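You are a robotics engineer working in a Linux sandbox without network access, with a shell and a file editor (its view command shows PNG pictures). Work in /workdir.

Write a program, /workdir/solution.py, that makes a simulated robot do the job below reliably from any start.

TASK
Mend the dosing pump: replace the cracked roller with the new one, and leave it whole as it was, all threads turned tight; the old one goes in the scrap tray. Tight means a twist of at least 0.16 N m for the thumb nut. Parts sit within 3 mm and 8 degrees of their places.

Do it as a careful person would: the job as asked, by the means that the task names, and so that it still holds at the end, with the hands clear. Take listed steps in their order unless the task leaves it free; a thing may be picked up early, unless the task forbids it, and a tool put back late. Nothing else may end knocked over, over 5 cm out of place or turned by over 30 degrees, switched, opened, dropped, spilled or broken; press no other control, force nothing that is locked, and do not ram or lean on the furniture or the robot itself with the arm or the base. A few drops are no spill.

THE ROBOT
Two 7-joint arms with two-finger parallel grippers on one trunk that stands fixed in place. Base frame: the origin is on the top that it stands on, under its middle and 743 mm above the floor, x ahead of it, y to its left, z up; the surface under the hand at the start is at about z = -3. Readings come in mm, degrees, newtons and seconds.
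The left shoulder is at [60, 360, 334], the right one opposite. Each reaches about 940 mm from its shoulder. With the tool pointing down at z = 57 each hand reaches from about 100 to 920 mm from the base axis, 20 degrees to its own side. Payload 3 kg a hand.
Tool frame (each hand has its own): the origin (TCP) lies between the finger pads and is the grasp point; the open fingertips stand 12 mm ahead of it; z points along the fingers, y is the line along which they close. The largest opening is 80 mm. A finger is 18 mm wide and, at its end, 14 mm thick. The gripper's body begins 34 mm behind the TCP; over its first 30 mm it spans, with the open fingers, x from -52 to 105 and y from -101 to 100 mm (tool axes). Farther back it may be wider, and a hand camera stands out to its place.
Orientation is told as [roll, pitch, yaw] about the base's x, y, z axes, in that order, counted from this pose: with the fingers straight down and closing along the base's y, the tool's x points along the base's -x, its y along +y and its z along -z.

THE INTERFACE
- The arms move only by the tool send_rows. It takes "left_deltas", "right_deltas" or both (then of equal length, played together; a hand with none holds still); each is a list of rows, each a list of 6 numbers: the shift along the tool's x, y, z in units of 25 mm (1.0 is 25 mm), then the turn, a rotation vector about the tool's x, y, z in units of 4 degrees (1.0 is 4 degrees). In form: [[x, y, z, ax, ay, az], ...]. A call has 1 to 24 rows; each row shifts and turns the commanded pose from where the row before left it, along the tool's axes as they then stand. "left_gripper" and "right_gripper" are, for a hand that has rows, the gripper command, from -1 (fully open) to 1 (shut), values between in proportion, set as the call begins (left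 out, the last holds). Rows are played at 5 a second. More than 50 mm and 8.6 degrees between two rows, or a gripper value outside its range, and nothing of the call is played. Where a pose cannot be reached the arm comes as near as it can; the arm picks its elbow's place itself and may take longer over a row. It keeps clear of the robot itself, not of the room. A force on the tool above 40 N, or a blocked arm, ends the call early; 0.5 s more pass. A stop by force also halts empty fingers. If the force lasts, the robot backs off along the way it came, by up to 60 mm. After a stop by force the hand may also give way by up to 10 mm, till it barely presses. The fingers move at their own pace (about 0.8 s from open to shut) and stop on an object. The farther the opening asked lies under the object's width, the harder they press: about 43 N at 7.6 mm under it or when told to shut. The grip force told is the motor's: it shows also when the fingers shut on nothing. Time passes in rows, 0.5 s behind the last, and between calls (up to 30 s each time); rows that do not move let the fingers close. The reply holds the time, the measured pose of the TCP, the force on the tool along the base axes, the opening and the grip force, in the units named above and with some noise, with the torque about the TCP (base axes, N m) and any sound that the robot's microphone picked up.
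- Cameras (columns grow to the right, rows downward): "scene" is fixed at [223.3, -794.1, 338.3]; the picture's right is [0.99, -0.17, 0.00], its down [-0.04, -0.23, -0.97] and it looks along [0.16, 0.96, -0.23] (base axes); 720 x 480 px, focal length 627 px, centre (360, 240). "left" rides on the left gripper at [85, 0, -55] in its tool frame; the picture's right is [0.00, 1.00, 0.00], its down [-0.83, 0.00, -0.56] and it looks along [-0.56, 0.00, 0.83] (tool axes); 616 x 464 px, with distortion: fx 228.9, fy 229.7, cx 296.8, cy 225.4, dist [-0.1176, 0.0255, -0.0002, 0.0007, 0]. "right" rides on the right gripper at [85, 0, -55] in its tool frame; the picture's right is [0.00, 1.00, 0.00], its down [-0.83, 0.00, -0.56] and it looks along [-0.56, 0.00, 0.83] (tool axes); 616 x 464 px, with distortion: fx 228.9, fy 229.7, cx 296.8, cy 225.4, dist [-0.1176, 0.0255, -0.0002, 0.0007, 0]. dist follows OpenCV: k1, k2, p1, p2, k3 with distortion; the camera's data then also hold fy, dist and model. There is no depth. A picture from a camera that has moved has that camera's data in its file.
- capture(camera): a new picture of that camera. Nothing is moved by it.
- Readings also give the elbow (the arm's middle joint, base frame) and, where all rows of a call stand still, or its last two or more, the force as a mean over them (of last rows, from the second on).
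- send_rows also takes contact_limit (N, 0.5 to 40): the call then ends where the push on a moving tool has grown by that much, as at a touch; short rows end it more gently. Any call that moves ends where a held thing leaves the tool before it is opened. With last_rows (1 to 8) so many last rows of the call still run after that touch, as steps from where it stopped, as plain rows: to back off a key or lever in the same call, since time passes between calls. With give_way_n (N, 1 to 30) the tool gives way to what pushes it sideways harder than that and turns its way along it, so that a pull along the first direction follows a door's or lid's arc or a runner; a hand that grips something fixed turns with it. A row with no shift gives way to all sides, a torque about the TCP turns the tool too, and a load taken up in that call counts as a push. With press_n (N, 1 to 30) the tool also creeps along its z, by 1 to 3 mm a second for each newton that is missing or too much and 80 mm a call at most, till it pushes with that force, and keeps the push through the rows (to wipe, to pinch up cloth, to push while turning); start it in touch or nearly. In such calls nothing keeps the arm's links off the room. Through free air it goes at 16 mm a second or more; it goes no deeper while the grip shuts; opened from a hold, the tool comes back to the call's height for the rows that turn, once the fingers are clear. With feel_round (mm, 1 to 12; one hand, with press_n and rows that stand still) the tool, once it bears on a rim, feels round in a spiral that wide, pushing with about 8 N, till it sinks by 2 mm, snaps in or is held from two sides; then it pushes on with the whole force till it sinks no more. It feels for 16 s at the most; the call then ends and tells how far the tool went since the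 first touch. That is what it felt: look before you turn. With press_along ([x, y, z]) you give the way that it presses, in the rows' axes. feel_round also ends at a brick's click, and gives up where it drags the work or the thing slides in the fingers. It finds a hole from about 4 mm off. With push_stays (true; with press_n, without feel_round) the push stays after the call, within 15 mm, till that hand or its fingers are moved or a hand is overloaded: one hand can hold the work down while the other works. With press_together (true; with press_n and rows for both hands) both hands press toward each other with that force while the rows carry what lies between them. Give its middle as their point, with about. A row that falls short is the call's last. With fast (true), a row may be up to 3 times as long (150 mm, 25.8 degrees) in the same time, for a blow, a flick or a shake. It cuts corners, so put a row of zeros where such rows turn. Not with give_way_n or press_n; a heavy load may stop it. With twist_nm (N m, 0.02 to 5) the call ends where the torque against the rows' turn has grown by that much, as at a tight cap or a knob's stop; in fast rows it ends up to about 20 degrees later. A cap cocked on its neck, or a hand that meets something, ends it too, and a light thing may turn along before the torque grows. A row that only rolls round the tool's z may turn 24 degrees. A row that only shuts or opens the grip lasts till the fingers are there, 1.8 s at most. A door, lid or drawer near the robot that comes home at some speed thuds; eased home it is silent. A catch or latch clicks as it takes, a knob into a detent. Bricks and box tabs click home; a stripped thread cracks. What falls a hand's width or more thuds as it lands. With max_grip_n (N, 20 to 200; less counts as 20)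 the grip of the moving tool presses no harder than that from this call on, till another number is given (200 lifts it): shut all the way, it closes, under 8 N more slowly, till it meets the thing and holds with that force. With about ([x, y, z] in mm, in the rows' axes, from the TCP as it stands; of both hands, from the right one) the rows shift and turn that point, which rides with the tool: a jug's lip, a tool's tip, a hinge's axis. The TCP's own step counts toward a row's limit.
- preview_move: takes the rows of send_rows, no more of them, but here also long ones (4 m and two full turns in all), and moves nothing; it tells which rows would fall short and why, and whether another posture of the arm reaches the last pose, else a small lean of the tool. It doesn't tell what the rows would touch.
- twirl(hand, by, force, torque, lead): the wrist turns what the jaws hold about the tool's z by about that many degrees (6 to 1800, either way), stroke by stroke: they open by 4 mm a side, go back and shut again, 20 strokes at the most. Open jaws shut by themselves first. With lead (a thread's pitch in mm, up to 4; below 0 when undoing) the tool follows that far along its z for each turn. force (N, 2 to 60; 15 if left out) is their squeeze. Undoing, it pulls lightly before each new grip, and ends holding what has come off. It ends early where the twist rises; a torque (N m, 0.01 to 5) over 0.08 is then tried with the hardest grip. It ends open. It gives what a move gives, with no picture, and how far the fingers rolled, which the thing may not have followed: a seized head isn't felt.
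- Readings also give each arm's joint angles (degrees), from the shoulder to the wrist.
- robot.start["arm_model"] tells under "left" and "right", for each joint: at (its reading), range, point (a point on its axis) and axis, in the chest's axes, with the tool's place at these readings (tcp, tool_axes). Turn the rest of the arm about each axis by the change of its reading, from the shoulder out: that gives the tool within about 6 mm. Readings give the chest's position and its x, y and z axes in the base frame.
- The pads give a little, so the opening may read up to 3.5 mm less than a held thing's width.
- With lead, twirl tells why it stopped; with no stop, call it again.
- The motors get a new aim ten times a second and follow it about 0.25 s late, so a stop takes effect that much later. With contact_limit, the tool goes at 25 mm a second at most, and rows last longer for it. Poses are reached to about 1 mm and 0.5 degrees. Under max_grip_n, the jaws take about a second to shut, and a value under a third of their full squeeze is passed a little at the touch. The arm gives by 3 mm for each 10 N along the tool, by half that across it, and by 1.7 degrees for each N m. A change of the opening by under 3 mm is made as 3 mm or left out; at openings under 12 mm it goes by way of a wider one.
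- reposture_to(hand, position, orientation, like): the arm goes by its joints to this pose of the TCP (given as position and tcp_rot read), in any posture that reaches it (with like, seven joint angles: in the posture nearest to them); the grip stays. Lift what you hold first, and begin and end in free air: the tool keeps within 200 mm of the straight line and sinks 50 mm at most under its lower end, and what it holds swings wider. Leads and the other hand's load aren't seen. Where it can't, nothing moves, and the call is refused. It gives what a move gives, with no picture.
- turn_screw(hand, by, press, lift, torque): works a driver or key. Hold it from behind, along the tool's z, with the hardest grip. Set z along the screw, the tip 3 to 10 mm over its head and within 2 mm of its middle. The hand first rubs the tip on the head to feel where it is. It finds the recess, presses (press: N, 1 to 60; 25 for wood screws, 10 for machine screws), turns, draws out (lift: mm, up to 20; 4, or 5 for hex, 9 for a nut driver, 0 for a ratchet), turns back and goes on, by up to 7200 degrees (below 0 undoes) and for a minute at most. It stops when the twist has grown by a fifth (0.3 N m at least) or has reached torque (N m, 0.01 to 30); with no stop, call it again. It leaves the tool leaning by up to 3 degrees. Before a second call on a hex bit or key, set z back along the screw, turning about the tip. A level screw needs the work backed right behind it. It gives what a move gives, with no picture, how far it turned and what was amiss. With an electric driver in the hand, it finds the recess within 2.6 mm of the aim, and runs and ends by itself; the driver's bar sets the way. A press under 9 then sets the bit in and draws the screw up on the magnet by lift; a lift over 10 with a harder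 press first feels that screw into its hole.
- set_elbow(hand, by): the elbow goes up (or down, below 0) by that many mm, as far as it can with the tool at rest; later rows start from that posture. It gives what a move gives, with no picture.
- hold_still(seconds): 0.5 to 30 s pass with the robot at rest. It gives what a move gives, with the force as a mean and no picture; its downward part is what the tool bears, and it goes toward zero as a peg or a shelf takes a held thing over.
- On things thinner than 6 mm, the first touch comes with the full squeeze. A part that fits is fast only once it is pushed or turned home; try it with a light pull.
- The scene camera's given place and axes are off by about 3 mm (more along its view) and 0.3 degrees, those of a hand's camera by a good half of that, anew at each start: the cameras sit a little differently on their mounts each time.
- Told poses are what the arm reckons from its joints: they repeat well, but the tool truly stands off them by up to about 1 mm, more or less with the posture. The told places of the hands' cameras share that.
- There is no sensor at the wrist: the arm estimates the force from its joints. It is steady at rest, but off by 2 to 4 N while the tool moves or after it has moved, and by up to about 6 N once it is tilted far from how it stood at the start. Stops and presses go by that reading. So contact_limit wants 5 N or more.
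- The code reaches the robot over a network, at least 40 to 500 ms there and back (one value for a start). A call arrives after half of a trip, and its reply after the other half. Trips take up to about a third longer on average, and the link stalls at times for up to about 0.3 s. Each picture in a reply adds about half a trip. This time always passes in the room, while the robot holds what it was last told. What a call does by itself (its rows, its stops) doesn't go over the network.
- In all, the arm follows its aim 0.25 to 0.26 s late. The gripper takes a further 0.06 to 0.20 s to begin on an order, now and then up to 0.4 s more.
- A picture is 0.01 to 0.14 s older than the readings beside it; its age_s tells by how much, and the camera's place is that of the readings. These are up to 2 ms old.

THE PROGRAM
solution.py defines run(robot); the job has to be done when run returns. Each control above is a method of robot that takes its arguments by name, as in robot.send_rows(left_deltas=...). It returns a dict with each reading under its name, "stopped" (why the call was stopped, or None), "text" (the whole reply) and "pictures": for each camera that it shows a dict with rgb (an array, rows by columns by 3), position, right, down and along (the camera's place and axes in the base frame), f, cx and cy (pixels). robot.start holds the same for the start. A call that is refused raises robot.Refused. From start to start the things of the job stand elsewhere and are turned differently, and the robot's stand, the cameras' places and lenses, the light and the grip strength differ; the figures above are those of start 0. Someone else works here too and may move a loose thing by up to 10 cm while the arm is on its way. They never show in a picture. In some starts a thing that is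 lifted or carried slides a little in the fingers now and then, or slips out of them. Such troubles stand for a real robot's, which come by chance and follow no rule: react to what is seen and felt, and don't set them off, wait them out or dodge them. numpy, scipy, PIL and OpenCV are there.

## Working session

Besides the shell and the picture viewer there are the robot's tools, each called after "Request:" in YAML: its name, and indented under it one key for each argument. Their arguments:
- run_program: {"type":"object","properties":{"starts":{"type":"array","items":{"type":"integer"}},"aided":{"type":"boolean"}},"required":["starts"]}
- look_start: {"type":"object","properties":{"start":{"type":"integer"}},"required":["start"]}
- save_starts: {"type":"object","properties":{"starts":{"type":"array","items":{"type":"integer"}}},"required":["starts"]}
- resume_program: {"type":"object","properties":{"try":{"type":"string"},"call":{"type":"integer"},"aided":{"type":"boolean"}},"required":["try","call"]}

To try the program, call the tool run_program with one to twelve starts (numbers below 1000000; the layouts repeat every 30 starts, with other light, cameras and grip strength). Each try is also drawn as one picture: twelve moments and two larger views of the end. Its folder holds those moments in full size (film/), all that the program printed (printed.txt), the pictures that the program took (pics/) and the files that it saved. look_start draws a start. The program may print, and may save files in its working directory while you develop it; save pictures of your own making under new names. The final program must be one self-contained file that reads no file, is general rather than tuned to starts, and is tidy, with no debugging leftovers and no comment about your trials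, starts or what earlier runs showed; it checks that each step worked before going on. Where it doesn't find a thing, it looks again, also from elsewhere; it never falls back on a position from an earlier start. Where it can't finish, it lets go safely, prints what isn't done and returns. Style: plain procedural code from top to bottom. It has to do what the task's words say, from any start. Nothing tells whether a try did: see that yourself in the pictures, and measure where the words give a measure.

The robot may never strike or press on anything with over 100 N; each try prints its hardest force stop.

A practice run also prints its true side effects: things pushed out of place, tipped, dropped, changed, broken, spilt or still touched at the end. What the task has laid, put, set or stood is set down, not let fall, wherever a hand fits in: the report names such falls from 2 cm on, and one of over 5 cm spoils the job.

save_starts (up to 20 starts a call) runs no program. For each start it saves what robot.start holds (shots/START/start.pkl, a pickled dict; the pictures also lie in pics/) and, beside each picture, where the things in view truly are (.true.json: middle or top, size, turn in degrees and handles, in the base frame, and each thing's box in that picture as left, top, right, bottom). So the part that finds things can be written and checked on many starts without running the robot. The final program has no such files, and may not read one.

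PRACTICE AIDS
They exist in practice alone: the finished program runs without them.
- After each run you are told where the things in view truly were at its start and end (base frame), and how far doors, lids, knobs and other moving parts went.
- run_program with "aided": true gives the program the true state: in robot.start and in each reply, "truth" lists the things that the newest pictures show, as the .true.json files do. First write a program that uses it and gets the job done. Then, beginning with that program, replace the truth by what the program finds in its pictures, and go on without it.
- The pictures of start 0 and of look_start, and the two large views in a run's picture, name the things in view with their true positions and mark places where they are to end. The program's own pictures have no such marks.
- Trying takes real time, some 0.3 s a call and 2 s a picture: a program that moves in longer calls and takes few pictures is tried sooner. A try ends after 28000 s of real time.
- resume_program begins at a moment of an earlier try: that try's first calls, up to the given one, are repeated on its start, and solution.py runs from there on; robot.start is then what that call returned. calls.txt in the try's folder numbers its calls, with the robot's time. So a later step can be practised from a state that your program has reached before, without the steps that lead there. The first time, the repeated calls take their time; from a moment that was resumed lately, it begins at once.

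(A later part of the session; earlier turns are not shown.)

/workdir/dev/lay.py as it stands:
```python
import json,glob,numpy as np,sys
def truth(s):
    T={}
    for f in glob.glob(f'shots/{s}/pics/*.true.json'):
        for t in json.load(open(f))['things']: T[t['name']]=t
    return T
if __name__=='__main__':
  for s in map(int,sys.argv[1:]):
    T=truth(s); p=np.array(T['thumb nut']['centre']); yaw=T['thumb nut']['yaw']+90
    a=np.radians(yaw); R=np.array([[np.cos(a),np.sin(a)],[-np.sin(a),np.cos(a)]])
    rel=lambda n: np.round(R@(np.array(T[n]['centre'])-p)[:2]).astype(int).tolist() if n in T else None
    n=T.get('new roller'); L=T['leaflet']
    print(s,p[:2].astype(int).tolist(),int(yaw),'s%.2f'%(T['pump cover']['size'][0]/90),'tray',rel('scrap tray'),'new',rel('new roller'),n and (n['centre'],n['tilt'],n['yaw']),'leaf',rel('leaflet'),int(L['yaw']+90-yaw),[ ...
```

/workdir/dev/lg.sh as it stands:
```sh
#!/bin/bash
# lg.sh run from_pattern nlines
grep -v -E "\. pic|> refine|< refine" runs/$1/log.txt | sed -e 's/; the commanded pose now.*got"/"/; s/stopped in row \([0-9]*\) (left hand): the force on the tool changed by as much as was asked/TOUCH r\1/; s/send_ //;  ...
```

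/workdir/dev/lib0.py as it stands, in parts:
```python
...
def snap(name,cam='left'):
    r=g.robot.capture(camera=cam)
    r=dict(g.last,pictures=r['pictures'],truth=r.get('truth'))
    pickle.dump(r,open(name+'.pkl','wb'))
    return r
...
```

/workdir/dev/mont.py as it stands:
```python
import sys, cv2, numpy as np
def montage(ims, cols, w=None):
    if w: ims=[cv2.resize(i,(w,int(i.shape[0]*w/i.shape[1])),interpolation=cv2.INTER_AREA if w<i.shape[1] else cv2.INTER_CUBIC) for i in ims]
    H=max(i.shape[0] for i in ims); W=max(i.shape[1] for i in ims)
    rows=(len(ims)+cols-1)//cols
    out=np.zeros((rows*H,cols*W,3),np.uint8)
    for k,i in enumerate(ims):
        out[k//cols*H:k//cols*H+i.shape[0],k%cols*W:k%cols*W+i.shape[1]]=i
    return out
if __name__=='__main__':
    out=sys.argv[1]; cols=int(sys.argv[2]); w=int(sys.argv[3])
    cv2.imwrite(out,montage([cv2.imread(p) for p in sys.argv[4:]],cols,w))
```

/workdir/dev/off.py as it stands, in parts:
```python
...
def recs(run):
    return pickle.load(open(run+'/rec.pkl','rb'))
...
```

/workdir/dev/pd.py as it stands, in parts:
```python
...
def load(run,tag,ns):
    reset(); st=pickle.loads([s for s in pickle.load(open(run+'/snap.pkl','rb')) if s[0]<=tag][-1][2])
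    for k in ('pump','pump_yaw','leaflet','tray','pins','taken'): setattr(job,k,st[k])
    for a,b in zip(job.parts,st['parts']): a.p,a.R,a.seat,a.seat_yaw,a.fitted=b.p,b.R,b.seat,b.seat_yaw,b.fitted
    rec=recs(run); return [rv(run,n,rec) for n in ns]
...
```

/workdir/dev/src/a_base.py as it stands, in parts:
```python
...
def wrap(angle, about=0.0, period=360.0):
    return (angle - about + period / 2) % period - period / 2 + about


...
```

```bash
cd /workdir/dev && cat > /tmp/t1.py <<'EOF'
exec(open('/workdir/dev/off.py').read())
for d in sorted(glob.glob('/workdir/runs/03[345]_start*')):
    sn=pickle.load(open(d+'/snap.pkl','rb')); last=None; out=[]
    T={}
    for name,r in recs(d):
        for t in r.get('truth') or []: T.setdefault(t['name'],t)
    for n,name,b in sn:
        st=pickle.loads(b); t=st['tray']
        if t:
            s=(t.p[:2].round().tolist(),round(wrap(t.yaw,0,90)),np.roll(t.half,round(t.yaw/90)).round().tolist())
            if s!=last: out.append(s)
            last=s
    t=T.get('scrap tray')
    print(d[-11:],'%.2f'%st['scale'],t and (t['centre'],t['size'],t['yaw']),out[:3])
EOF
python /tmp/t1.py; sed -n 275,300p runs/035_start61/log.txt | grep -v refine | cut -c1-160
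```

```text
033_start30 0.99 ([341.0, -178.0, 10.0], [116.0, 97.0, 26.0], -97.0) [([344.0, -180.0], -7, [53.0, 66.0]), ([342.0, -178.0], -7, [54.0, 64.0]), ([342.0, -178.0], -8, [54.0, 64.0])]
033_start32 0.94 ([282.0, -253.0, 8.0], [114.0, 95.0, 26.0], -98.0) [([279.0, -253.0], -9, [52.0, 65.0]), ([285.0, -253.0], -9, [53.0, 64.0]), ([285.0, -253.0], -9, [53.0, 63.0])]
033_start35 0.94 ([289.0, -266.0, 10.0], [113.0, 98.0, 27.0], -99.0) [([287.0, -265.0], -9, [55.0, 66.0]), ([293.0, -267.0], -9, [56.0, 64.0]), ([292.0, -267.0], -9, [56.0, 64.0])]
033_start36 0.95 ([298.0, -173.0, 6.0], [115.0, 93.0, 26.0], -100.0) [([294.0, -174.0], -11, [52.0, 64.0]), ([298.0, -173.0], -10, [52.0, 63.0])]
033_start42 0.95 ([290.0, -162.0, 8.0], [116.0, 95.0, 26.0], -90.0) [([286.0, -164.0], 0, [51.0, 66.0]), ([290.0, -162.0], 0, [51.0, 63.0]), ([291.0, -162.0], 0, [52.0, 63.0])]
033_start43 0.94 ([342.0, -146.0, 10.0], [119.0, 96.0, 26.0], -96.0) [([343.0, -145.0], -6, [53.0, 65.0]), ([344.0, -145.0], -6, [53.0, 66.0])]
033_start45 1.01 ([305.0, -221.0, 7.0], [111.0, 96.0, 27.0], -96.0) [([304.0, -222.0], -6, [52.0, 63.0]), ([308.0, -221.0], -6, [53.0, 62.0]), ([307.0, -221.0], -6, [53.0, 62.0])]
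033_start51 0.98 ([364.0, -288.0, 6.0], [112.0, 96.0, 27.0], -87.0) [([366.0, -289.0], 0, [52.0, 64.0]), ([368.0, -288.0], 3, [54.0, 62.0]), ([367.0, -288.0], 3, [54.0, 62.0])]
033_start52 0.96 ([358.0, -143.0, 9.0], [116.0, 98.0, 26.0], -92.0) [([357.0, -146.0], -3, [54.0, 64.0]), ([358.0, -142.0], 0, [54.0, 64.0]), ([359.0, -142.0], -2, [55.0, 64.0])]
033_start53 0.96 ([363.0, -229.0, 7.0], [113.0, 99.0, 26.0], -92.0) [([363.0, -224.0], 0, [52.0, 63.0]), ([367.0, -229.0], -2, [55.0, 63.0]), ([367.0, -228.0], -2, [55.0, 63.0])]
033_start56 0.98 ([287.0, -205.0, 6.0], [118.0, 97.0, 26.0], -95.0) [([288.0, -205.0], -6, [53.0, 65.0]), ([292.0, -205.0], -5, [55.0, 65.0]), ([291.0, -205.0], -6, [54.0, 65.0])]
033_start59 0.99 ([293.0, -183.0, 9.0], [114.0, 95.0, 27.0], -89.0) [([294.0, -181.0], 0, [50.0, 62.0]), ([291.0, -181.0], 0, [52.0, 62.0]), ([294.0, -181.0], 0, [52.0, 62.0])]
034_start32 0.94 ([282.0, -253.0, 8.0], [114.0, 95.0, 26.0], -98.0) [([279.0, -253.0], -8, [52.0, 65.0]), ([286.0, -253.0], -9, [53.0, 64.0]), ([285.0, -253.0], -9, [53.0, 64.0])]
034_start52 0.96 ([358.0, -143.0, 9.0], [116.0, 98.0, 26.0], -92.0) [([356.0, -146.0], 0, [54.0, 63.0]), ([359.0, -142.0], -2, [54.0, 64.0])]
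034_start56 0.99 ([287.0, -205.0, 6.0], [118.0, 97.0, 26.0], -95.0) [([287.0, -204.0], -6, [53.0, 65.0]), ([291.0, -205.0], -6, [54.0, 65.0])]
034_start59 0.99 ([293.0, -183.0, 9.0], [114.0, 95.0, 27.0], -89.0) [([296.0, -181.0], 0, [51.0, 62.0]), ([294.0, -181.0], 0, [52.0, 62.0]), ([292.0, -181.0], 0, [51.0, 62.0])]
034_start61 0.95 ([356.0, -190.0, 9.0], [119.0, 94.0, 27.0], -95.0) [([356.0, -193.0], -5, [51.0, 67.0]), ([356.0, -190.0], -5, [53.0, 66.0]), ([356.0, -191.0], -5, [53.0, 67.0])]
034_start63 1.01 ([292.0, -223.0, 11.0], [120.0, 94.0, 27.0], -100.0) [([292.0, -226.0], -10, [51.0, 68.0]), ([296.0, -223.0], -9, [53.0, 66.0]), ([295.0, -223.0], -9, [53.0, 66.0])]
034_start64 0.99 ([347.0, -215.0, 5.0], [113.0, 97.0, 28.0], -91.0) [([348.0, -217.0], 0, [52.0, 64.0]), ([346.0, -216.0], 0, [54.0, 63.0]), ([348.0, -216.0], 0, [52.0, 63.0])]
034_start67 0.95 ([307.0, -216.0, 8.0], [119.0, 94.0, 27.0], -88.0) [([310.0, -212.0], 0, [51.0, 66.0]), ([306.0, -216.0], 0, [52.0, 66.0])]
035_start32 0.94 ([282.0, -253.0, 8.0], [114.0, 95.0, 26.0], -98.0) [([280.0, -253.0], -7, [52.0, 65.0]), ([285.0, -253.0], -8, [53.0, 63.0]), ([285.0, -253.0], -9, [53.0, 63.0])]
035_start52 0.96 ([358.0, -143.0, 9.0], [116.0, 98.0, 26.0], -92.0) [([356.0, -146.0], 0, [54.0, 63.0]), ([359.0, -142.0], -2, [55.0, 64.0]), ([358.0, -142.0], 0, [54.0, 64.0])]
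035_start56 0.98 ([287.0, -205.0, 6.0], [118.0, 97.0, 26.0], -95.0) [([287.0, -205.0], -5, [52.0, 65.0]), ([291.0, -205.0], -6, [54.0, 65.0]), ([291.0, -205.0], -6, [54.0, 66.0])]
035_start59 0.99 ([293.0, -183.0, 9.0], [114.0, 95.0, 27.0], -89.0) [([294.0, -181.0], 0, [50.0, 62.0]), ([292.0, -181.0], 0, [51.0, 62.0]), ([292.0, -182.0], 0, [51.0, 63.0])]
035_start61 0.94 ([356.0, -190.0, 9.0], [119.0, 94.0, 27.0], -95.0) [([356.0, -193.0], -5, [51.0, 67.0]), ([365.0, -191.0], -6, [61.0, 67.0])]
035_start63 1.01 ([292.0, -223.0, 11.0], [120.0, 94.0, 27.0], -100.0) [([292.0, -226.0], -10, [51.0, 68.0]), ([296.0, -223.0], -10, [52.0, 66.0]), ([283.0, -221.0], -10, [66.0, 66.0])]
035_start64 0.99 ([347.0, -215.0, 5.0], [113.0, 97.0, 28.0], -91.0) [([348.0, -217.0], 0, [52.0, 64.0]), ([346.0, -216.0], 0, [54.0, 63.0]), ([346.0, -214.0], 0, [54.0, 62.0])]
035_start67 0.95 ([307.0, -216.0, 8.0], [119.0, 94.0, 27.0], -88.0) [([310.0, -212.0], 0, [51.0, 66.0]), ([306.0, -222.0], 0, [52.0, 66.0]), ([314.0, -222.0], 0, [51.0, 66.0])]
      < exact_pose [[421.0, -146.6, 3.3],R(t90.0 y52.5),[0.76,0.76,0.83]] 
    < pin_down True EST cracked roller [421.0, -146.6, 5.0] err [0.0, -0.6, 1.0] truetilt 90
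  > look_at_tray 
    . 174 455s R send_ 1  [504.7, -146.4, 102.1] [-0.2, 0.3, 0.4]  F [-2.0, 0.0, 2.0] w 0.0   
    . 175 456s R send_ 3  [419.1, -178.0, 101.5] [-0.1, 13.1, 13.2]  F [1.0, -0.0, 2.0] w 0.0   
    . pic 32 call 176
    > find_tray [view] 
    < find_tray True 
> fit_new_roller @179
  > bring_over_seat new roller 81.00 
    > locate new roller @179
      > pin_down new roller [257.1, 139.4, 4.9] 
        . 177 458s R send_ 1  [419.3, -178.1, 113.2] [-0.2, 13.2, 13.1]  F [1.0, -0.0, 3.0] w 0.0   
        . 178 462s R send_ 12  [341.8, 204.5, 113.3] [-0.1, 0.0, -0.1]  F [-1.0, 1.0, 2.0] w 0.0   
        . 179 463s R send_ 1  [341.5, 204.8, 80.0] [0.0, 0.0, -0.1]  F [1.0, -1.0, 4.0] w 0.0   
        . pic 33 call 180
```

```bash
cd /workdir/dev && grep -n "TROUBLE\|passed its\|DROP\|< choose_grip\|< pin_down" runs/035_start59/log.txt | cut -c1-200 | uniq -f3 | tail -32; ./lg.sh 035_start59 "> pick_up thumb nut" 22 2 250
```

```text
98:      !! TROUBLE the cover has slipped (test)
131:    < pin_down False EST cover [317.6, 290.0, 68.9] err [18.6, -103.0, 0.9] truetilt 0
183:    < pin_down True EST cover [299.3, 393.4, 68.3] err [0.3, 0.4, 0.3] truetilt 0
267:    < choose_grip [[[271.3, 97.4, 89.1],64.46,0],20.33,34.33] 
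302:    < choose_grip [[[253.1, 96.0, 71.9],4.75,0],18.25,32.25] 
355:    < pin_down True EST cracked roller [291.6, -180.7, 7.3] err [0.6, 0.3, -2.7] truetilt 0
391:      < pin_down True EST new roller [335.7, -74.7, 7.3] err [0.7, 0.3, 1.3] truetilt 0
401:      < choose_grip [[[335.7, -74.7, 19.3],45.00,0],18.25,32.25] 
495:      < pin_down True EST rotor plate [352.4, 230.5, 3.8] err [0.6, 0.3, 0.8] truetilt 0
499:      < choose_grip [[[352.4, 230.5, 14.7],34.43,0],20.33,34.33] 
584:      < pin_down True EST thumb nut [225.8, -46.3, 3.8] err [0.8, 0.7, 0.8] truetilt 0
588:      < choose_grip [[[225.8, -46.3, 10.4],60.00,0],27.67,41.67] 
612:    ## DROP thumb nut [244.1, 139.2, 118.4] lean 22
618:    !! TROUBLE the thumb nut has slipped (test)
659:      < pin_down False EST thumb nut [271.8, 97.5, 53.0] err [-1.2, -162.5, 50.0] truetilt 0
703:      < pin_down True EST thumb nut [273.4, 261.2, 3.8] err [0.4, 1.2, 0.8] truetilt 0
707:      < choose_grip [[[273.4, 261.2, 10.4],60.00,0],27.67,41.67] 
720:      !! TROUBLE the fingers have met something on the way to the thumb nut
762:      < pin_down True EST thumb nut [273.3, 261.3, 3.8] err [0.3, 1.3, 0.8] truetilt 0
766:      < choose_grip [[[273.3, 261.3, 10.4],90.00,0],27.67,41.67] 
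779:      !! TROUBLE the fingers have met something on the way to the thumb nut
821:      < pin_down True EST thumb nut [273.4, 261.1, 3.8] err [0.4, 1.1, 0.8] truetilt 0
825:      < choose_grip [[[273.4, 261.1, 10.4],120.00,0],27.67,41.67] 
864:    !! TROUBLE the thumb nut has left the stud
867:  . 410 865s R send_ 7  [273.6, 95.3, 102.9] [0.1, 0.4, 149.8]  F [-2.0, 1.0, 0.0] w 7.3  ['stopped in row 5 (right hand): the force on the tool passed its limit at 53 N (the readings are from aft
872:        . 411 866s R send_ 3  [273.6, 95.3, 102.9] [0.2, 0.4, 149.7]  F [-1.0, 1.0, -0.0] w 7.3  ['stopped in row 2 (right hand): the force on the tool passed its limit at 53 N (the readings are f
873:        !! TROUBLE the arm has met something on its way
878:  . 412 868s R send_ 6  [273.6, 95.3, 102.9] [0.1, 0.5, 149.7]  F [-1.0, 1.0, -0.0] w 7.3  ['stopped in row 4 (right hand): the force on the tool passed its limit at 53 N (the readings are from af
883:        . 413 869s R send_ 3  [273.6, 95.3, 103.3] [0.2, 0.4, 149.7]  F [-1.0, 0.0, 1.0] w 7.3  ['stopped in row 2 (right hand): the force on the tool passed its limit at 65 N (the readings are fr
884:        !! TROUBLE the arm has met something on its way
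890:    . 414 871s R send_ 7  [273.6, 95.3, 103.3] [0.1, 0.5, 149.7]  F [-1.0, 2.0, -0.0] w 7.3  ['stopped in row 5 (right hand): the force on the tool passed its limit at 53 N (the readings are from 
891:  . 415 872s R send_ 5  [273.7, 95.3, 103.6] [0.2, 0.4, 149.7]  F [-0.0, 2.0, 1.0] w 7.3  ['stopped in row 2 (right hand): the force on the tool passed its limit at 49 N (the readings are from aft
> pick_up thumb nut @359
. 350 756s R 1 {'gripper': -0.04} [358.6, 261.6, 83.6] [0.0, -0.1, 0.1]  F [0.0, 1.0, 0.0] w 41.4   
> choose_grip thumb nut 
< choose_grip [[[273.4, 261.2, 10.4],60.00,0],27.67,41.67] 
. 351 760s R 8  [273.2, 261.2, 83.8] [0.1, -0.2, 60.2]  F [0.0, 1.0, -1.0] w 41.4   
. 352 761s R 1  [272.7, 262.6, 52.8] [0.1, -0.2, 60.0]  F [1.0, 1.0, 1.0] w 41.4   
. 353 762s R 1  [272.7, 261.8, 44.1] [0.1, -0.1, 59.9]  F [-1.0, 1.0, 0.0] w 41.4   
. 354 763s R 1  [273.9, 261.6, 45.3] [0.1, -0.2, 60.0]  F [-1.0, 1.0, -0.0] w 41.4   
. 355 764s R 1  [273.8, 260.6, 44.2] [-0.1, 0.3, 60.0]  F [0.0, 2.0, -0.0] w 41.4   
. 356 765s R 1  [272.9, 261.7, 44.4] [-0.1, 0.3, 59.9]  F [1.0, 2.0, -1.0] w 41.4   
> still_there thumb nut 
< still_there True 
. 358 768s R 12 {'limit': 7.0} [272.7, 261.2, 16.0] [-0.1, 0.3, 60.0]  F [-1.0, 1.0, 1.0] w 41.4  ["stopped in row 10 (right hand): the force on the tool changed by as much as was asked"] 
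!! TROUBLE the fingers have met something on the way to the thumb nut
!! TROUBLE the fingers have met something on the way to the thumb nut
!! TROUBLE the fingers have met something on the way to the thumb nut
> draw_back @369
. 359 770s R 6  [273.3, 260.9, 46.1] [0.1, -0.1, 60.0]  F [-1.0, 1.0, -1.0] w 41.4   
> screw_nut_on @370
> bring_over_seat thumb nut 97.00 
> locate thumb nut @370
> pin_down thumb nut [273.4, 261.2, 3.8] 
```

```bash
cd /workdir/dev && grep -n -B8 -A4 "passed its" runs/035_start56/log.txt | grep -v "refine\|pic" | cut -c1-260; grep -n -B14 -A3 "have missed" runs/035_start32/log.txt | grep -v "refine\|pic" | head -20 | cut -c1-220;  grep -n -B3 -A3 "passed its" runs/035_start32/log.txt | grep -v "refine\|pic" | cut -c1-260
```

```text
776-    . 392 950s L send_ 1  [300.4, 74.3, 114.3] [0.4, -0.1, 0.1] q[-67.0, 4.0, 115.0] F [-0.0, -2.0, 0.0] w 28.4   
777-    > seen_in_hand 
779-    < seen_in_hand -0.25 
780-    . 394 951s L send_ 1  [300.6, 74.7, 105.7] [0.4, -0.1, 0.1] q[-64.0, -0.0, 114.0] F [-1.0, -1.0, 0.0] w 28.4   
781-    . 395 952s L send_ 1  [299.4, 74.6, 105.5] [-0.1, -0.2, 0.1] q[-64.0, -0.0, 114.0] F [-2.0, -1.0, -0.0] w 28.4   
782-  < bring_over_seat None EST thumb nut [299.8, 74.6, 99.0] err [97.8, 76.6, 99.0] truetilt 0
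783-  . 396 954s L send_ 6 {'limit': 8.0} [299.4, 74.9, 103.2] [0.0, -0.2, 0.1] q[-64.0, -1.0, 114.0] F [-1.0, -1.0, 1.0] w 28.4  ["stopped in row 3 (left hand): the force on the tool changed by as much as was asked; the commanded pose now lies on the row's li
784:  . 397 960s L twirl 0 {'by': 1800.0, 'force': 15.0, 'torque': 0.25, 'lead': 1.25} [301.0, 75.1, 113.1] [0.6, 0.5, -170.4] q[-58.0, 5.0, 105.0] F [1.0, -2.0, 1.0] w 27.6  ['stopped: the force on the tool passed its limit at 50 N (the readings are from afte
785-  > nut_rise 
826-      . 386 765s L send_ 1 {'gripper': -0.42} [192.2, 7.1, 53.0] [0.2, 15.6, -30.9]  F [1.0, -4.0, 1.0] w 56.8   
827-      . 387 767s L send_ 7  [145.2, 13.9, 53.1] [0.0, 45.1, -69.8]  F [3.0, -2.0, 2.0] w 56.8   
828-      . 388 768s L send_ 1  [144.3, 14.1, 43.2] [0.0, 45.1, -69.5]  F [1.0, -2.0, 3.0] w 56.8   
829-      . 389 769s L send_ 1  [142.9, 19.1, 37.7] [0.0, 45.1, -69.5]  F [2.0, -3.0, 3.0] w 56.8   
830-      . 390 770s L send_ 2  [142.2, 18.2, 40.4] [0.0, 45.0, -69.6]  F [1.0, -1.0, 1.0] w 56.8   
831-      > still_there rotor plate 
835-      < still_there True 
836-      . 392 774s L send_ 12 {'limit': 7.0} [133.6, 40.6, 16.6] [0.0, 45.0, -69.6]  F [1.0, -4.0, 3.0] w 56.8   
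837-      . 393 774s L send_ 1  [133.6, 40.5, 16.7] [0.0, 45.0, -69.6]  F [1.0, -4.0, 3.0] w 56.8   
838-      . 394 776s L send_ 1 {'gripper': 1.0} [133.7, 40.4, 16.7] [0.0, 45.0, -69.6]  F [2.0, -4.0, 3.0] w 12.2   
839-      . 395 777s L send_ 1 {'gripper': -0.42} [133.7, 40.4, 16.7] [0.0, 45.0, -69.6]  F [2.0, -4.0, 3.0] w 56.3   
840:      !! TROUBLE the fingers have missed the rotor plate
841:    !! TROUBLE the fingers have missed the rotor plate
842:  !! TROUBLE the fingers have missed the rotor plate
843-> draw_back @413
844-  . 396 779s L send_ 7  [133.7, 41.2, 46.1] [0.0, 45.0, -69.6]  F [1.0, -3.0, 0.0] w 56.3   
845-> refit_plate @414
1024-      < still_there True 
1025-      . 465 902s L send_ 12 {'limit': 7.0} [369.5, 440.6, 11.1] [0.2, -30.1, -84.9]  F [-1.0, -1.0, 3.0] w 57.1   
1026-      . 466 902s L send_ 1  [369.5, 440.6, 11.1] [0.2, -30.1, -84.9]  F [-1.0, -1.0, 3.0] w 57.1   
1027:      . 467 904s L send_ 1 {'gripper': 1.0} [369.3, 440.6, 11.3] [0.1, -30.1, -84.8]  F [-1.0, -1.0, 4.0] w 42.6  ['stopped in row 1 (left hand): the force on the tool passed its limit at 40 N (the readings are from after the stop); the commanded pose is 
1028-      > seen_in_hand 
1030-      < seen_in_hand -4.25 
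```

```bash
cd /workdir/dev && sed -n 826,868p runs/035_start59/log.txt | grep -v "refine\|pic" | sed 's/the commanded pose.*got//' | cut -c1-420; echo; sed -n 784,800p runs/035_start56/log.txt | grep -v "refine\|pic" | cut -c1-600
```

```text
      . 385 813s R send_ 16  [273.2, 260.6, 79.3] [0.0, 0.2, 120.2]  F [-1.0, 0.0, 1.0] w 41.4   
      . 386 814s R send_ 1  [272.4, 261.5, 52.6] [0.1, 0.2, 119.9]  F [0.0, 1.0, 0.0] w 41.4   
      . 387 815s R send_ 1  [272.8, 261.6, 44.6] [0.1, 0.2, 120.0]  F [0.0, 1.0, -0.0] w 41.4   
      . 388 816s R send_ 1  [273.8, 260.1, 44.7] [-0.2, -0.2, 120.0]  F [-0.0, 1.0, -0.0] w 41.4   
      . 389 817s R send_ 1  [272.9, 261.5, 44.0] [0.5, -0.1, 119.9]  F [0.0, 1.0, 1.0] w 41.4   
      . 390 818s R send_ 1  [273.6, 261.0, 45.0] [0.1, 0.2, 120.5]  F [-0.0, 2.0, -0.0] w 41.4   
      > still_there thumb nut 
      < still_there True 
      . 392 822s R send_ 12 {'limit': 7.0} [274.6, 261.7, 10.7] [0.1, 0.2, 120.4]  F [1.0, 1.0, 0.0] w 41.4   
      . 393 823s R send_ 1  [274.6, 261.7, 11.0] [0.1, 0.2, 120.4]  F [1.0, 1.0, 0.0] w 41.4   
      . 394 824s R send_ 1  [273.3, 260.8, 10.4] [-0.2, -0.2, 119.9]  F [0.0, 2.0, 0.0] w 41.4   
      . 395 825s R send_ 1 {'gripper': 1.0} [273.0, 261.0, 10.2] [-0.2, -0.2, 119.9]  F [-0.0, 1.0, -0.0] w 28.3   
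      > seen_in_hand 
      < seen_in_hand -0.25 
      . 397 828s R send_ 6  [272.7, 261.1, 22.6] [-0.2, -0.2, 119.9]  F [-1.0, 0.0, -2.0] w 28.3   HOLD thumb nut err [1.0, 0.3, 1.2] tilt 0
      . 398 830s R send_ 8  [272.9, 260.2, 57.8] [-0.2, -0.2, 119.9]  F [-0.0, 0.0, -1.0] w 28.3   HOLD thumb nut err [0.2, 0.0, 1.4] tilt 0
    . 399 832s R send_ 4  [272.6, 259.8, 124.6] [-0.1, -0.2, 119.9]  F [0.0, 2.0, -1.0] w 28.3   HOLD thumb nut err [0.8, 0.1, 1.2] tilt 0
    . 400 836s R send_ 17  [269.9, 96.6, 122.9] [0.3, -0.5, -0.2]  F [-0.0, 0.0, -1.0] w 28.3   HOLD thumb nut err [-1.1, -0.6, 0.5] tilt 0
    . 401 837s R send_ 1  [269.9, 96.6, 117.4] [0.3, -0.5, -0.1]  F [-0.0, 1.0, 0.0] w 28.3   HOLD thumb nut err [-0.1, -0.6, 1.0] tilt 0
    > seen_in_hand 
    < seen_in_hand 0.75 
    . 403 838s R send_ 1  [269.6, 96.8, 108.4] [0.3, -0.5, 0.0]  F [0.0, 1.0, 0.0] w 28.0   HOLD thumb nut err [-1.4, -0.8, 1.0] tilt 2
    . 404 839s R send_ 1  [269.9, 97.1, 108.9] [-0.2, 0.1, 0.0]  F [-6.0, 2.0, 0.0] w 28.0   HOLD thumb nut err [-1.2, -0.1, 1.5] tilt 3
    . 405 840s R send_ 1  [269.9, 97.2, 108.8] [0.1, -0.2, 0.2]  F [-8.0, -1.0, -1.0] w 28.0   HOLD thumb nut err [-1.2, -0.2, 1.4] tilt 2
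    . 406 841s R send_ 1  [270.0, 97.2, 109.0] [-0.1, 0.1, -0.2]  F [-11.0, -0.0, -1.0] w 28.0   HOLD thumb nut err [-1.1, -0.2, 1.6] tilt 3
  < bring_over_seat None EST thumb nut [269.9, 97.2, 102.6] err [-1.1, 0.2, 1.6] truetilt 3
  . 407 843s R send_ 6 {'limit': 8.0} [274.9, 97.5, 106.5] [0.1, -0.2, -0.3]  F [0.0, 1.0, 1.0] w 28.0  ["stopped in row 5 (right hand): the force on the tool changed by as much as was asked; "] HOLD thumb nut err [-1.2, -0.5, 1.1] tilt 3
  . 408 863s R twirl 0 {'by': 1800.0, 'force': 15.0, 'torque': 0.25, 'lead': 1.25} [273.7, 95.2, 102.8] [-0.3, 0.1, 149.8]  F [-0.0, 1.0, -0.0] w 7.3  ['fingers rolled: 30.0', 'strokes: 1', 'stopped: the grip shut on nothing'] 
  > nut_rise 
    !! TROUBLE the thumb nut has left the stud
  !! TROUBLE the thumb nut has left the stud
> draw_back @422
  . 410 865s R send_ 7  [273.6, 95.3, 102.9] [0.1, 0.4, 149.8]  F [-2.0, 1.0, 0.0] w 7.3  ['stopped in row 5 (right hand): the force on the tool passed its limit at 53 N (the readings are from after the stop); the commanded pose is now the measured one'] 
> screw_nut_on @423

  . 397 960s L twirl 0 {'by': 1800.0, 'force': 15.0, 'torque': 0.25, 'lead': 1.25} [301.0, 75.1, 113.1] [0.6, 0.5, -170.4] q[-58.0, 5.0, 105.0] F [1.0, -2.0, 1.0] w 27.6  ['stopped: the force on the tool passed its limit at 50 N (the readings are from after the stop); the commanded pose is now the measured one', 'fingers rolled: 159.0', 'strokes: 2'] 
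  > nut_rise 
  < nut_rise 8.66 
  . 399 1028s L twirl 0 {'by': 1800.0, 'force': 15.0, 'torque': 0.25, 'lead': 1.25} [299.9, 74.9, 110.0] [-0.7, 0.3, 56.1] q[-49.0, 50.0, 85.0] F [0.0, -1.0, 1.0] w 42.4  ['fingers rolled: 830.0', 'strokes: 7'] 
  > nut_rise 
  < nut_rise 5.34 
  . 401 1030s L send_ 1 {'gripper': -0.03} [299.8, 74.9, 110.0] [-0.7, 0.3, 56.1] q[-49.0, 50.0, 85.0] F [0.0, -1.0, 1.0] w 42.4   
  > straighten_arm 
    . 402 1032s L send_ 7  [299.5, 74.6, 350.5] [0.0, 0.4, 56.1] q[-54.0, 70.0, 124.0] F [-2.0, -1.0, 0.0] w 42.4   
    . 403 1038s L send_ 24  [317.4, 48.2, 350.2] [-0.3, 0.2, -126.2] q[-78.0, 38.0, 135.0] F [-2.0, 1.0, 1.0] w 42.4   
    . 404 1042s L send_ 17  [330.0, 29.3, 350.4] [0.1, 0.2, -0.1] q[-87.0, 28.0, 142.0] F [-2.0, -1.0, -0.0] w 42.4   
```

View /workdir/runs/035_start59/film.png

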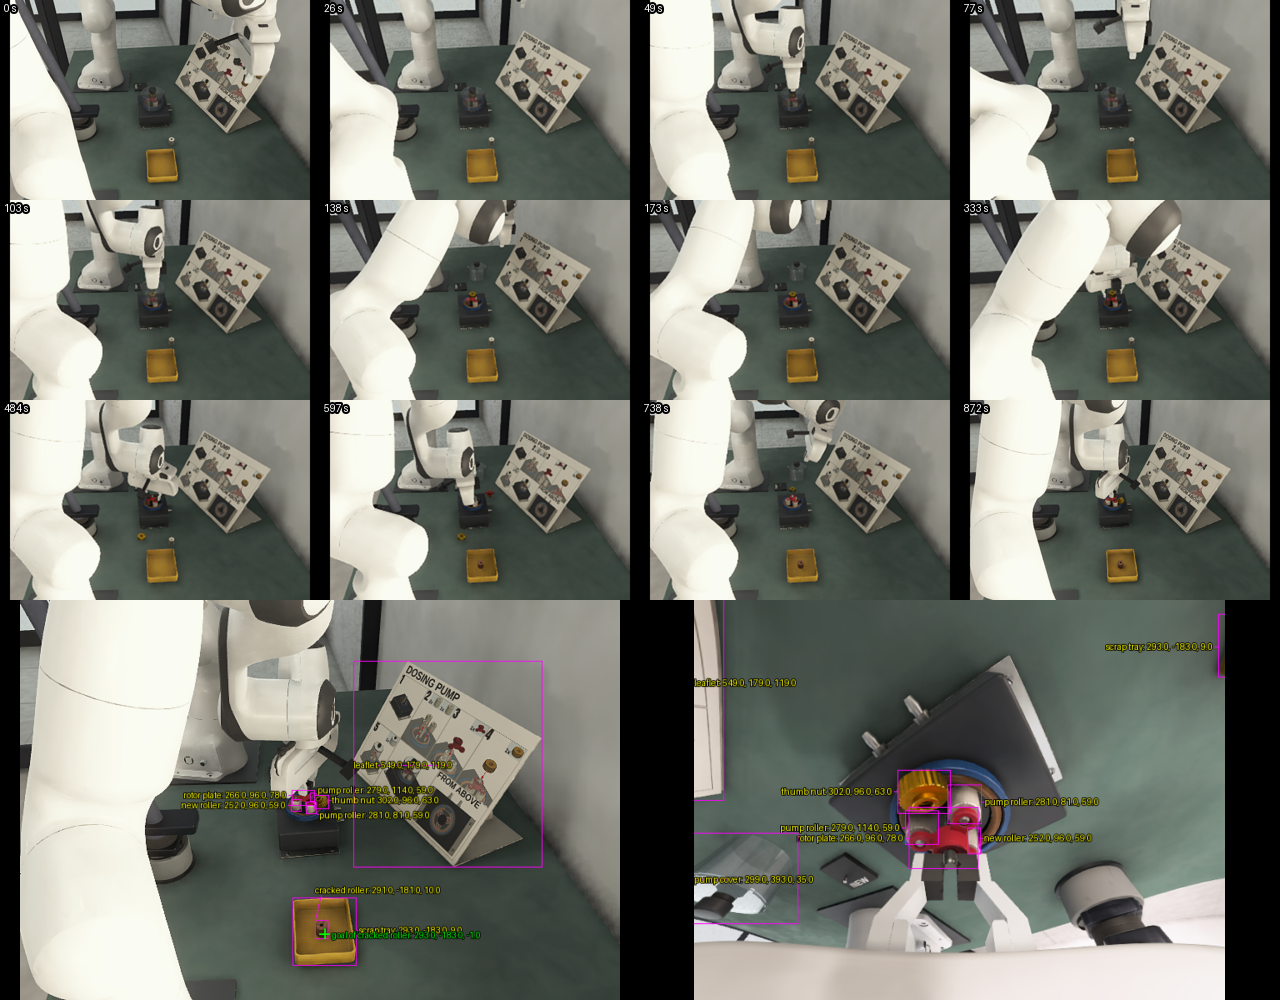

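```bash
cd /workdir/dev && sed -n 766,780p runs/035_start59/log.txt | grep -v "refine" | cut -c1-220; sed -n 700,720p runs/035_start59/log.txt | grep pic
```

```text
      < choose_grip [[[273.3, 261.3, 10.4],90.00,0],27.67,41.67] 
      . 368 786s R send_ 12  [274.1, 261.7, 78.8] [-0.4, -0.1, 90.1]  F [-0.0, 1.0, 0.0] w 41.4   
      . 369 786s R send_ 1  [273.6, 261.6, 52.2] [-0.3, -0.2, 90.0]  F [-1.0, -0.0, -1.0] w 41.4   
      . 370 788s R send_ 1  [273.8, 261.4, 44.1] [-0.2, -0.4, 90.0]  F [0.0, 1.0, -1.0] w 41.4   
      . 371 788s R send_ 1  [272.9, 261.5, 44.2] [0.3, 0.2, 90.0]  F [-0.0, 1.0, -1.0] w 41.4   
      . 372 790s R send_ 1  [273.8, 261.3, 44.7] [-0.2, 0.2, 90.0]  F [0.0, 0.0, -0.0] w 41.4   
      . 373 790s R send_ 1  [272.5, 261.1, 44.6] [-0.2, -0.4, 90.0]  F [-0.0, 1.0, -0.0] w 41.4   
      > still_there thumb nut 
        . pic 75 call 374
      < still_there True 
      . 375 794s R send_ 12 {'limit': 7.0} [273.3, 261.0, 16.2] [-0.2, -0.3, 90.0]  F [-1.0, 1.0, 0.0] w 41.4  ["stopped in row 10 (right hand): the force on the tool changed by as much as was asked; the commanded pose n
      !! TROUBLE the fingers have met something on the way to the thumb nut
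    !! TROUBLE the fingers have met something on the way to the thumb nut
    > pick_up thumb nut @359
        . pic 71 call 357
```

```bash
cd /workdir/dev && python -c "
import cv2,numpy as np
ims=[cv2.imread('runs/035_start59/v%03d.png'%n) for n in (70,71,75,79)]
cv2.imwrite('/tmp/m.png',np.vstack([np.hstack(ims[:2]),np.hstack(ims[2:])]))"
```

```text
(no output)
```

View /tmp/m.png

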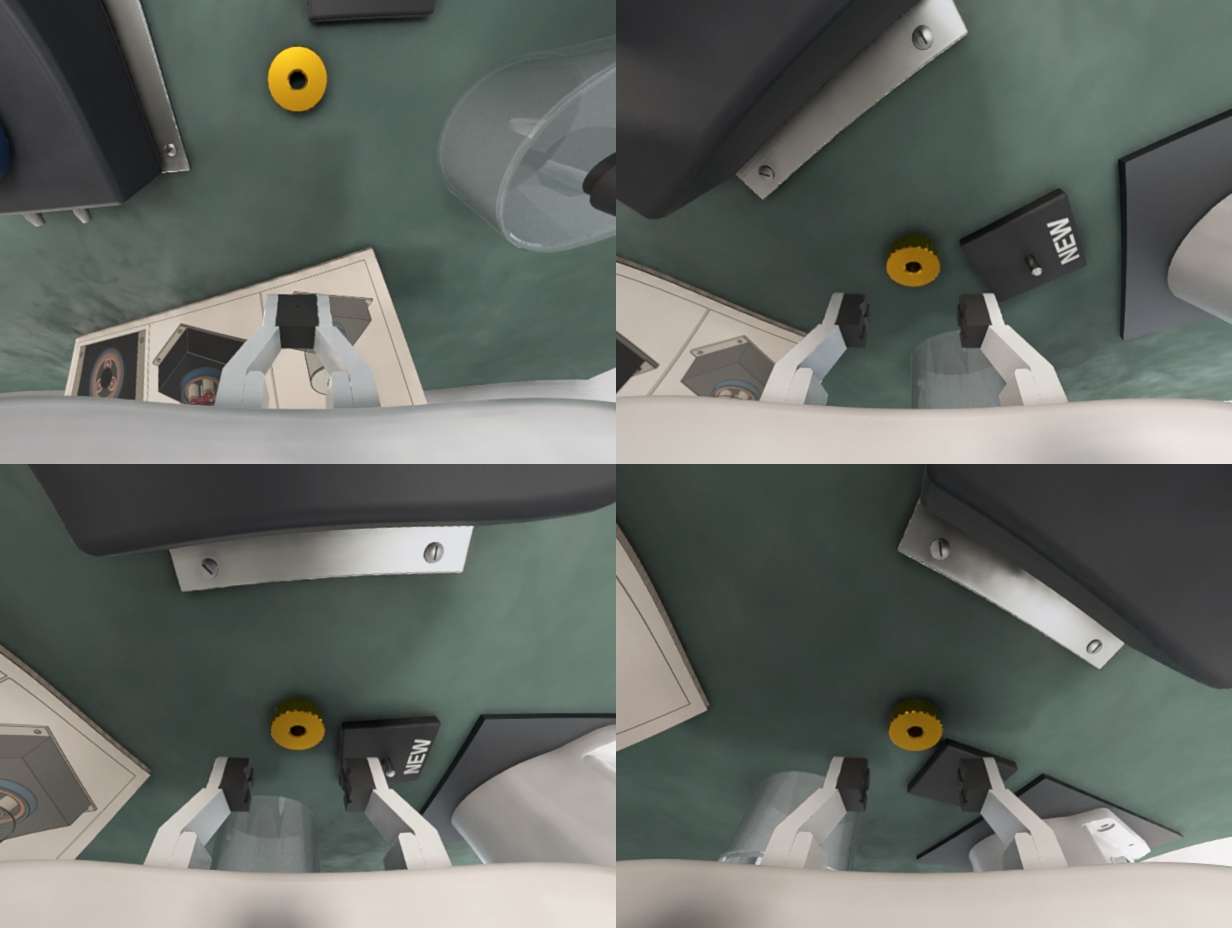

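```bash
cd /workdir/dev && cat > /tmp/t2.py <<'EOF'
import pickle,sys,numpy as np
rec=pickle.load(open('/workdir/runs/%s/rec.pkl'%sys.argv[1],'rb')); n=0
for name,r in rec:
    if name=='preview_move': continue
    n+=1
    if int(sys.argv[2])<=n<=int(sys.argv[3]) and name!='capture':
        a=sys.argv[4]; print(n,name[:5],r[a+'_position'],r[a+'_tcp_rot'],np.round(r[a+'_joint angles']).tolist(),r[a+'_elbow'])
EOF
python /tmp/t2.py 035_start56 376 397 left
cat > /tmp/t3.py <<'EOF'
import pickle,sys,glob,numpy as np
for d in sorted(glob.glob('/workdir/runs/03[2345]_start*')):
    rec=pickle.load(open(d+'/rec.pkl','rb')); out=[]; prev=None
    for name,r in rec:
        if name=='twirl':
            a='left' if r['left_position'][2]<200 else 'right'
            out.append('%s%d/%d>%d%s'%(a[0],prev[a+'_joint angles'][1],prev[a+'_joint angles'][2],r[a+'_joint angles'][2],'!' if 'passed' in r['text'] else ''))
        if 'left_joint angles' in r: prev=r
    print(d[-11:],*out)
EOF
python /tmp/t3.py
```

```text
376 send_ [202.2, -2.1, 45.1] [0.0, -0.2, -179.9] [15.0, 23.0, 42.0, 152.0, -55.0, 18.0, -72.0] [218.9, 260.0, 601.9]
377 send_ [201.4, -2.4, 37.6] [0.0, -0.2, -180.0] [17.0, 24.0, 40.0, 151.0, -57.0, 18.0, -70.0] [224.1, 255.0, 596.1]
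378 send_ [202.7, -2.0, 41.5] [-0.1, 0.3, -179.9] [17.0, 23.0, 40.0, 152.0, -57.0, 18.0, -70.0] [219.8, 256.9, 599.9]
379 send_ [202.7, -2.1, 41.4] [0.0, -0.2, 179.5] [16.0, 24.0, 41.0, 152.0, -56.0, 18.0, -72.0] [221.9, 258.1, 598.8]
380 send_ [201.7, -2.2, 41.3] [0.0, -0.2, -180.0] [16.0, 24.0, 41.0, 152.0, -56.0, 18.0, -71.0] [220.9, 257.1, 598.9]
382 send_ [202.1, -3.0, 8.2] [0.0, -0.2, -180.0] [23.0, 30.0, 32.0, 148.0, -66.0, 16.0, -63.0] [242.1, 233.9, 574.1]
383 send_ [202.1, -3.0, 8.3] [0.0, -0.2, -180.0] [23.0, 30.0, 32.0, 148.0, -66.0, 16.0, -63.0] [242.1, 233.9, 574.1]
384 send_ [201.8, -1.7, 7.4] [0.5, 0.4, -180.0] [24.0, 29.0, 31.0, 148.0, -69.0, 16.0, -60.0] [240.0, 232.0, 575.1]
385 send_ [202.6, -2.5, 7.4] [-0.3, -0.3, -180.0] [23.0, 30.0, 32.0, 148.0, -66.0, 17.0, -63.0] [243.1, 233.9, 573.8]
386 send_ [202.7, -2.5, 7.4] [-0.3, -0.3, -180.0] [23.0, 30.0, 32.0, 148.0, -66.0, 17.0, -63.0] [243.1, 233.9, 573.8]
387 send_ [202.7, -2.4, 18.6] [-0.3, -0.3, -180.0] [21.0, 28.0, 35.0, 149.0, -63.0, 17.0, -66.0] [236.0, 241.9, 582.1]
388 send_ [202.7, -2.3, 54.3] [-0.3, -0.3, -180.0] [12.0, 21.0, 45.0, 153.0, -50.0, 19.0, -75.0] [211.0, 267.0, 608.1]
389 send_ [203.0, -3.1, 119.8] [-0.3, -0.3, -179.9] [-25.0, 9.0, 89.0, 157.0, -22.0, 25.0, -96.0] [141.7, 307.0, 646.0]
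390 send_ [296.4, 71.0, 120.3] [0.3, -0.1, -7.2] [-69.0, 6.0, 116.0, 161.0, -14.0, 23.0, 54.0] [127.1, 328.8, 652.0]
391 send_ [300.2, 73.9, 120.8] [0.4, -0.1, 0.1] [-70.0, 6.0, 117.0, 161.0, -15.0, 23.0, 61.0] [128.1, 330.1, 652.1]
392 send_ [300.4, 74.3, 114.3] [0.4, -0.1, 0.1] [-67.0, 4.0, 115.0, 161.0, -10.0, 21.0, 57.0] [123.1, 317.1, 652.0]
394 send_ [300.6, 74.7, 105.7] [0.4, -0.1, 0.1] [-64.0, -0.0, 114.0, 161.0, 0.0, 19.0, 50.0] [111.9, 294.1, 650.1]
395 send_ [299.4, 74.6, 105.5] [-0.1, -0.2, 0.1] [-64.0, -0.0, 114.0, 161.0, 0.0, 18.0, 50.0] [112.0, 296.0, 650.0]
396 send_ [299.4, 74.9, 103.2] [0.0, -0.2, 0.1] [-64.0, -1.0, 114.0, 161.0, 4.0, 18.0, 48.0] [108.2, 288.8, 648.9]
397 twirl [301.0, 75.1, 113.1] [0.6, 0.5, -170.4] [-58.0, 5.0, 105.0, 161.0, -14.0, 20.0, -110.0] [131.0, 322.9, 651.1]
/032_start1 r22/7>57 r31/45>57 r31/46>58 r21/15>-30 r24/-26>-32 r25/-27>10
032_start14 l12/23>10 l11/10>9 l10/10>8 l14/40>70 l24/59>38
032_start16 l10/-12>1 l9/3>9 l9/9>12 l9/12>17 l9/17>14 l11/40>72 l23/61>69 l22/58>58
032_start17 r23/8>59 r32/46>59 r32/46>60
032_start20 r25/10>58 r34/45>58 r34/45>59 r26/25>-26 r26/-23>-26 r26/-23>18
032_start25 r19/11>62 r29/48>62 r28/49>62 r28/49>64 r18/12>-28 r20/-25>-27 r20/-24>-4
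032_start27 r21/8>59 r30/46>60 r30/47>49 r30/47>53 r30/47>53 r30/47>53 r30/48>61 r21/17>-25 r22/-22>-24 r22/-21>7
032_start28 l11/24>16 l10/15>15 l10/15>15 l9/-7>63 l16/48>41
/032_start3 l4/2>11 l4/11>14 l4/15>16 l3/28>68 l9/57>36
/032_start4 r18/6>59 r27/46>61 r27/48>62 r18/16>-36 r21/-30>-1
033_start30 r22/7>58 r32/46>58 r31/46>59 r21/1>-34 r25/-30>-34 r25/-29>4
033_start32 l9/26>15 l7/14>12 l7/12>14
033_start35 l11/30>15 l9/15>12 l9/12>11 l10/38>71 l22/61>50
033_start36 r22/8>58 r31/45>60 r24/29>-35 r25/-31>3
033_start42 r20/11>62 r30/48>62 r29/48>63 r20/19>-31 r22/-28>-31 r23/-28>-12
033_start43 r26/7>56 r35/43>56 r35/43>57 r28/28>-18 r26/-16>-18 r27/-16>2
033_start45 l5/25>18 l4/18>17 l3/18>18 l3/-4>32 l4/29>82 l48/79>77
033_start51 l14/21>8 l12/9>7 l12/8>8 l13/30>68 l23/55>65 l23/53>38
033_start52 r26/8>57 r35/43>58 r35/44>58
033_start53 l9/-1>3 l8/5>7 l8/9>8 l9/34>70 l20/60>39
033_start56 l3/38>25 l2/25>22 l1/22>22 l1/23>23
033_start59 r17/12>64 r26/49>65 r26/51>66
034_start32 l9/25>13 l7/13>13 l7/13>14
034_start52 r26/10>57 r36/44>57 r35/44>58 r25/9>-21 r27/-19>-20 r27/-17>8
034_start56 l3/37>25 l2/25>23 l1/23>24
034_start59 r17/-7>57 r23/44>62 r25/49>66
034_start61 r22/9>57 r32/46>57 r31/45>59
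034_start63 l5/30>19 l4/19>18 l3/19>18
034_start64 r18/8>61 r27/47>62 r27/49>62 r17/10>-36 r21/-31>0
034_start67 r15/10>63 r24/49>64 r24/51>65 r13/-1>22 r14/11>7 r14/7>-10
035_start32 l8/21>11 l7/12>14 l7/13>15 l6/3>66 l13/52>67 l15/55>44
035_start52 r26/10>57 r35/44>58 r35/44>58 r25/12>-21 r27/-18>-20 r27/-17>7
035_start56 l2/25>22 l2/22>22 l1/22>25 l0/25>25 l0/25>24 l-1/114>104! l4/104>85 l1/4>30 l2/28>28
035_start59 r17/2>60 r25/47>63 r26/50>50 r25/49>65 r16/14>39
035_start61 r22/9>58 r32/45>58 r31/46>59 r25/32>-31 r24/-26>-31 r25/-26>13
035_start63 l5/25>18 l4/18>16 l4/17>17 l3/11>37 l5/33>40
035_start64 r18/0>58 r26/45>61 r27/47>62
035_start67 r15/8>62 r23/49>64 r24/51>66
```

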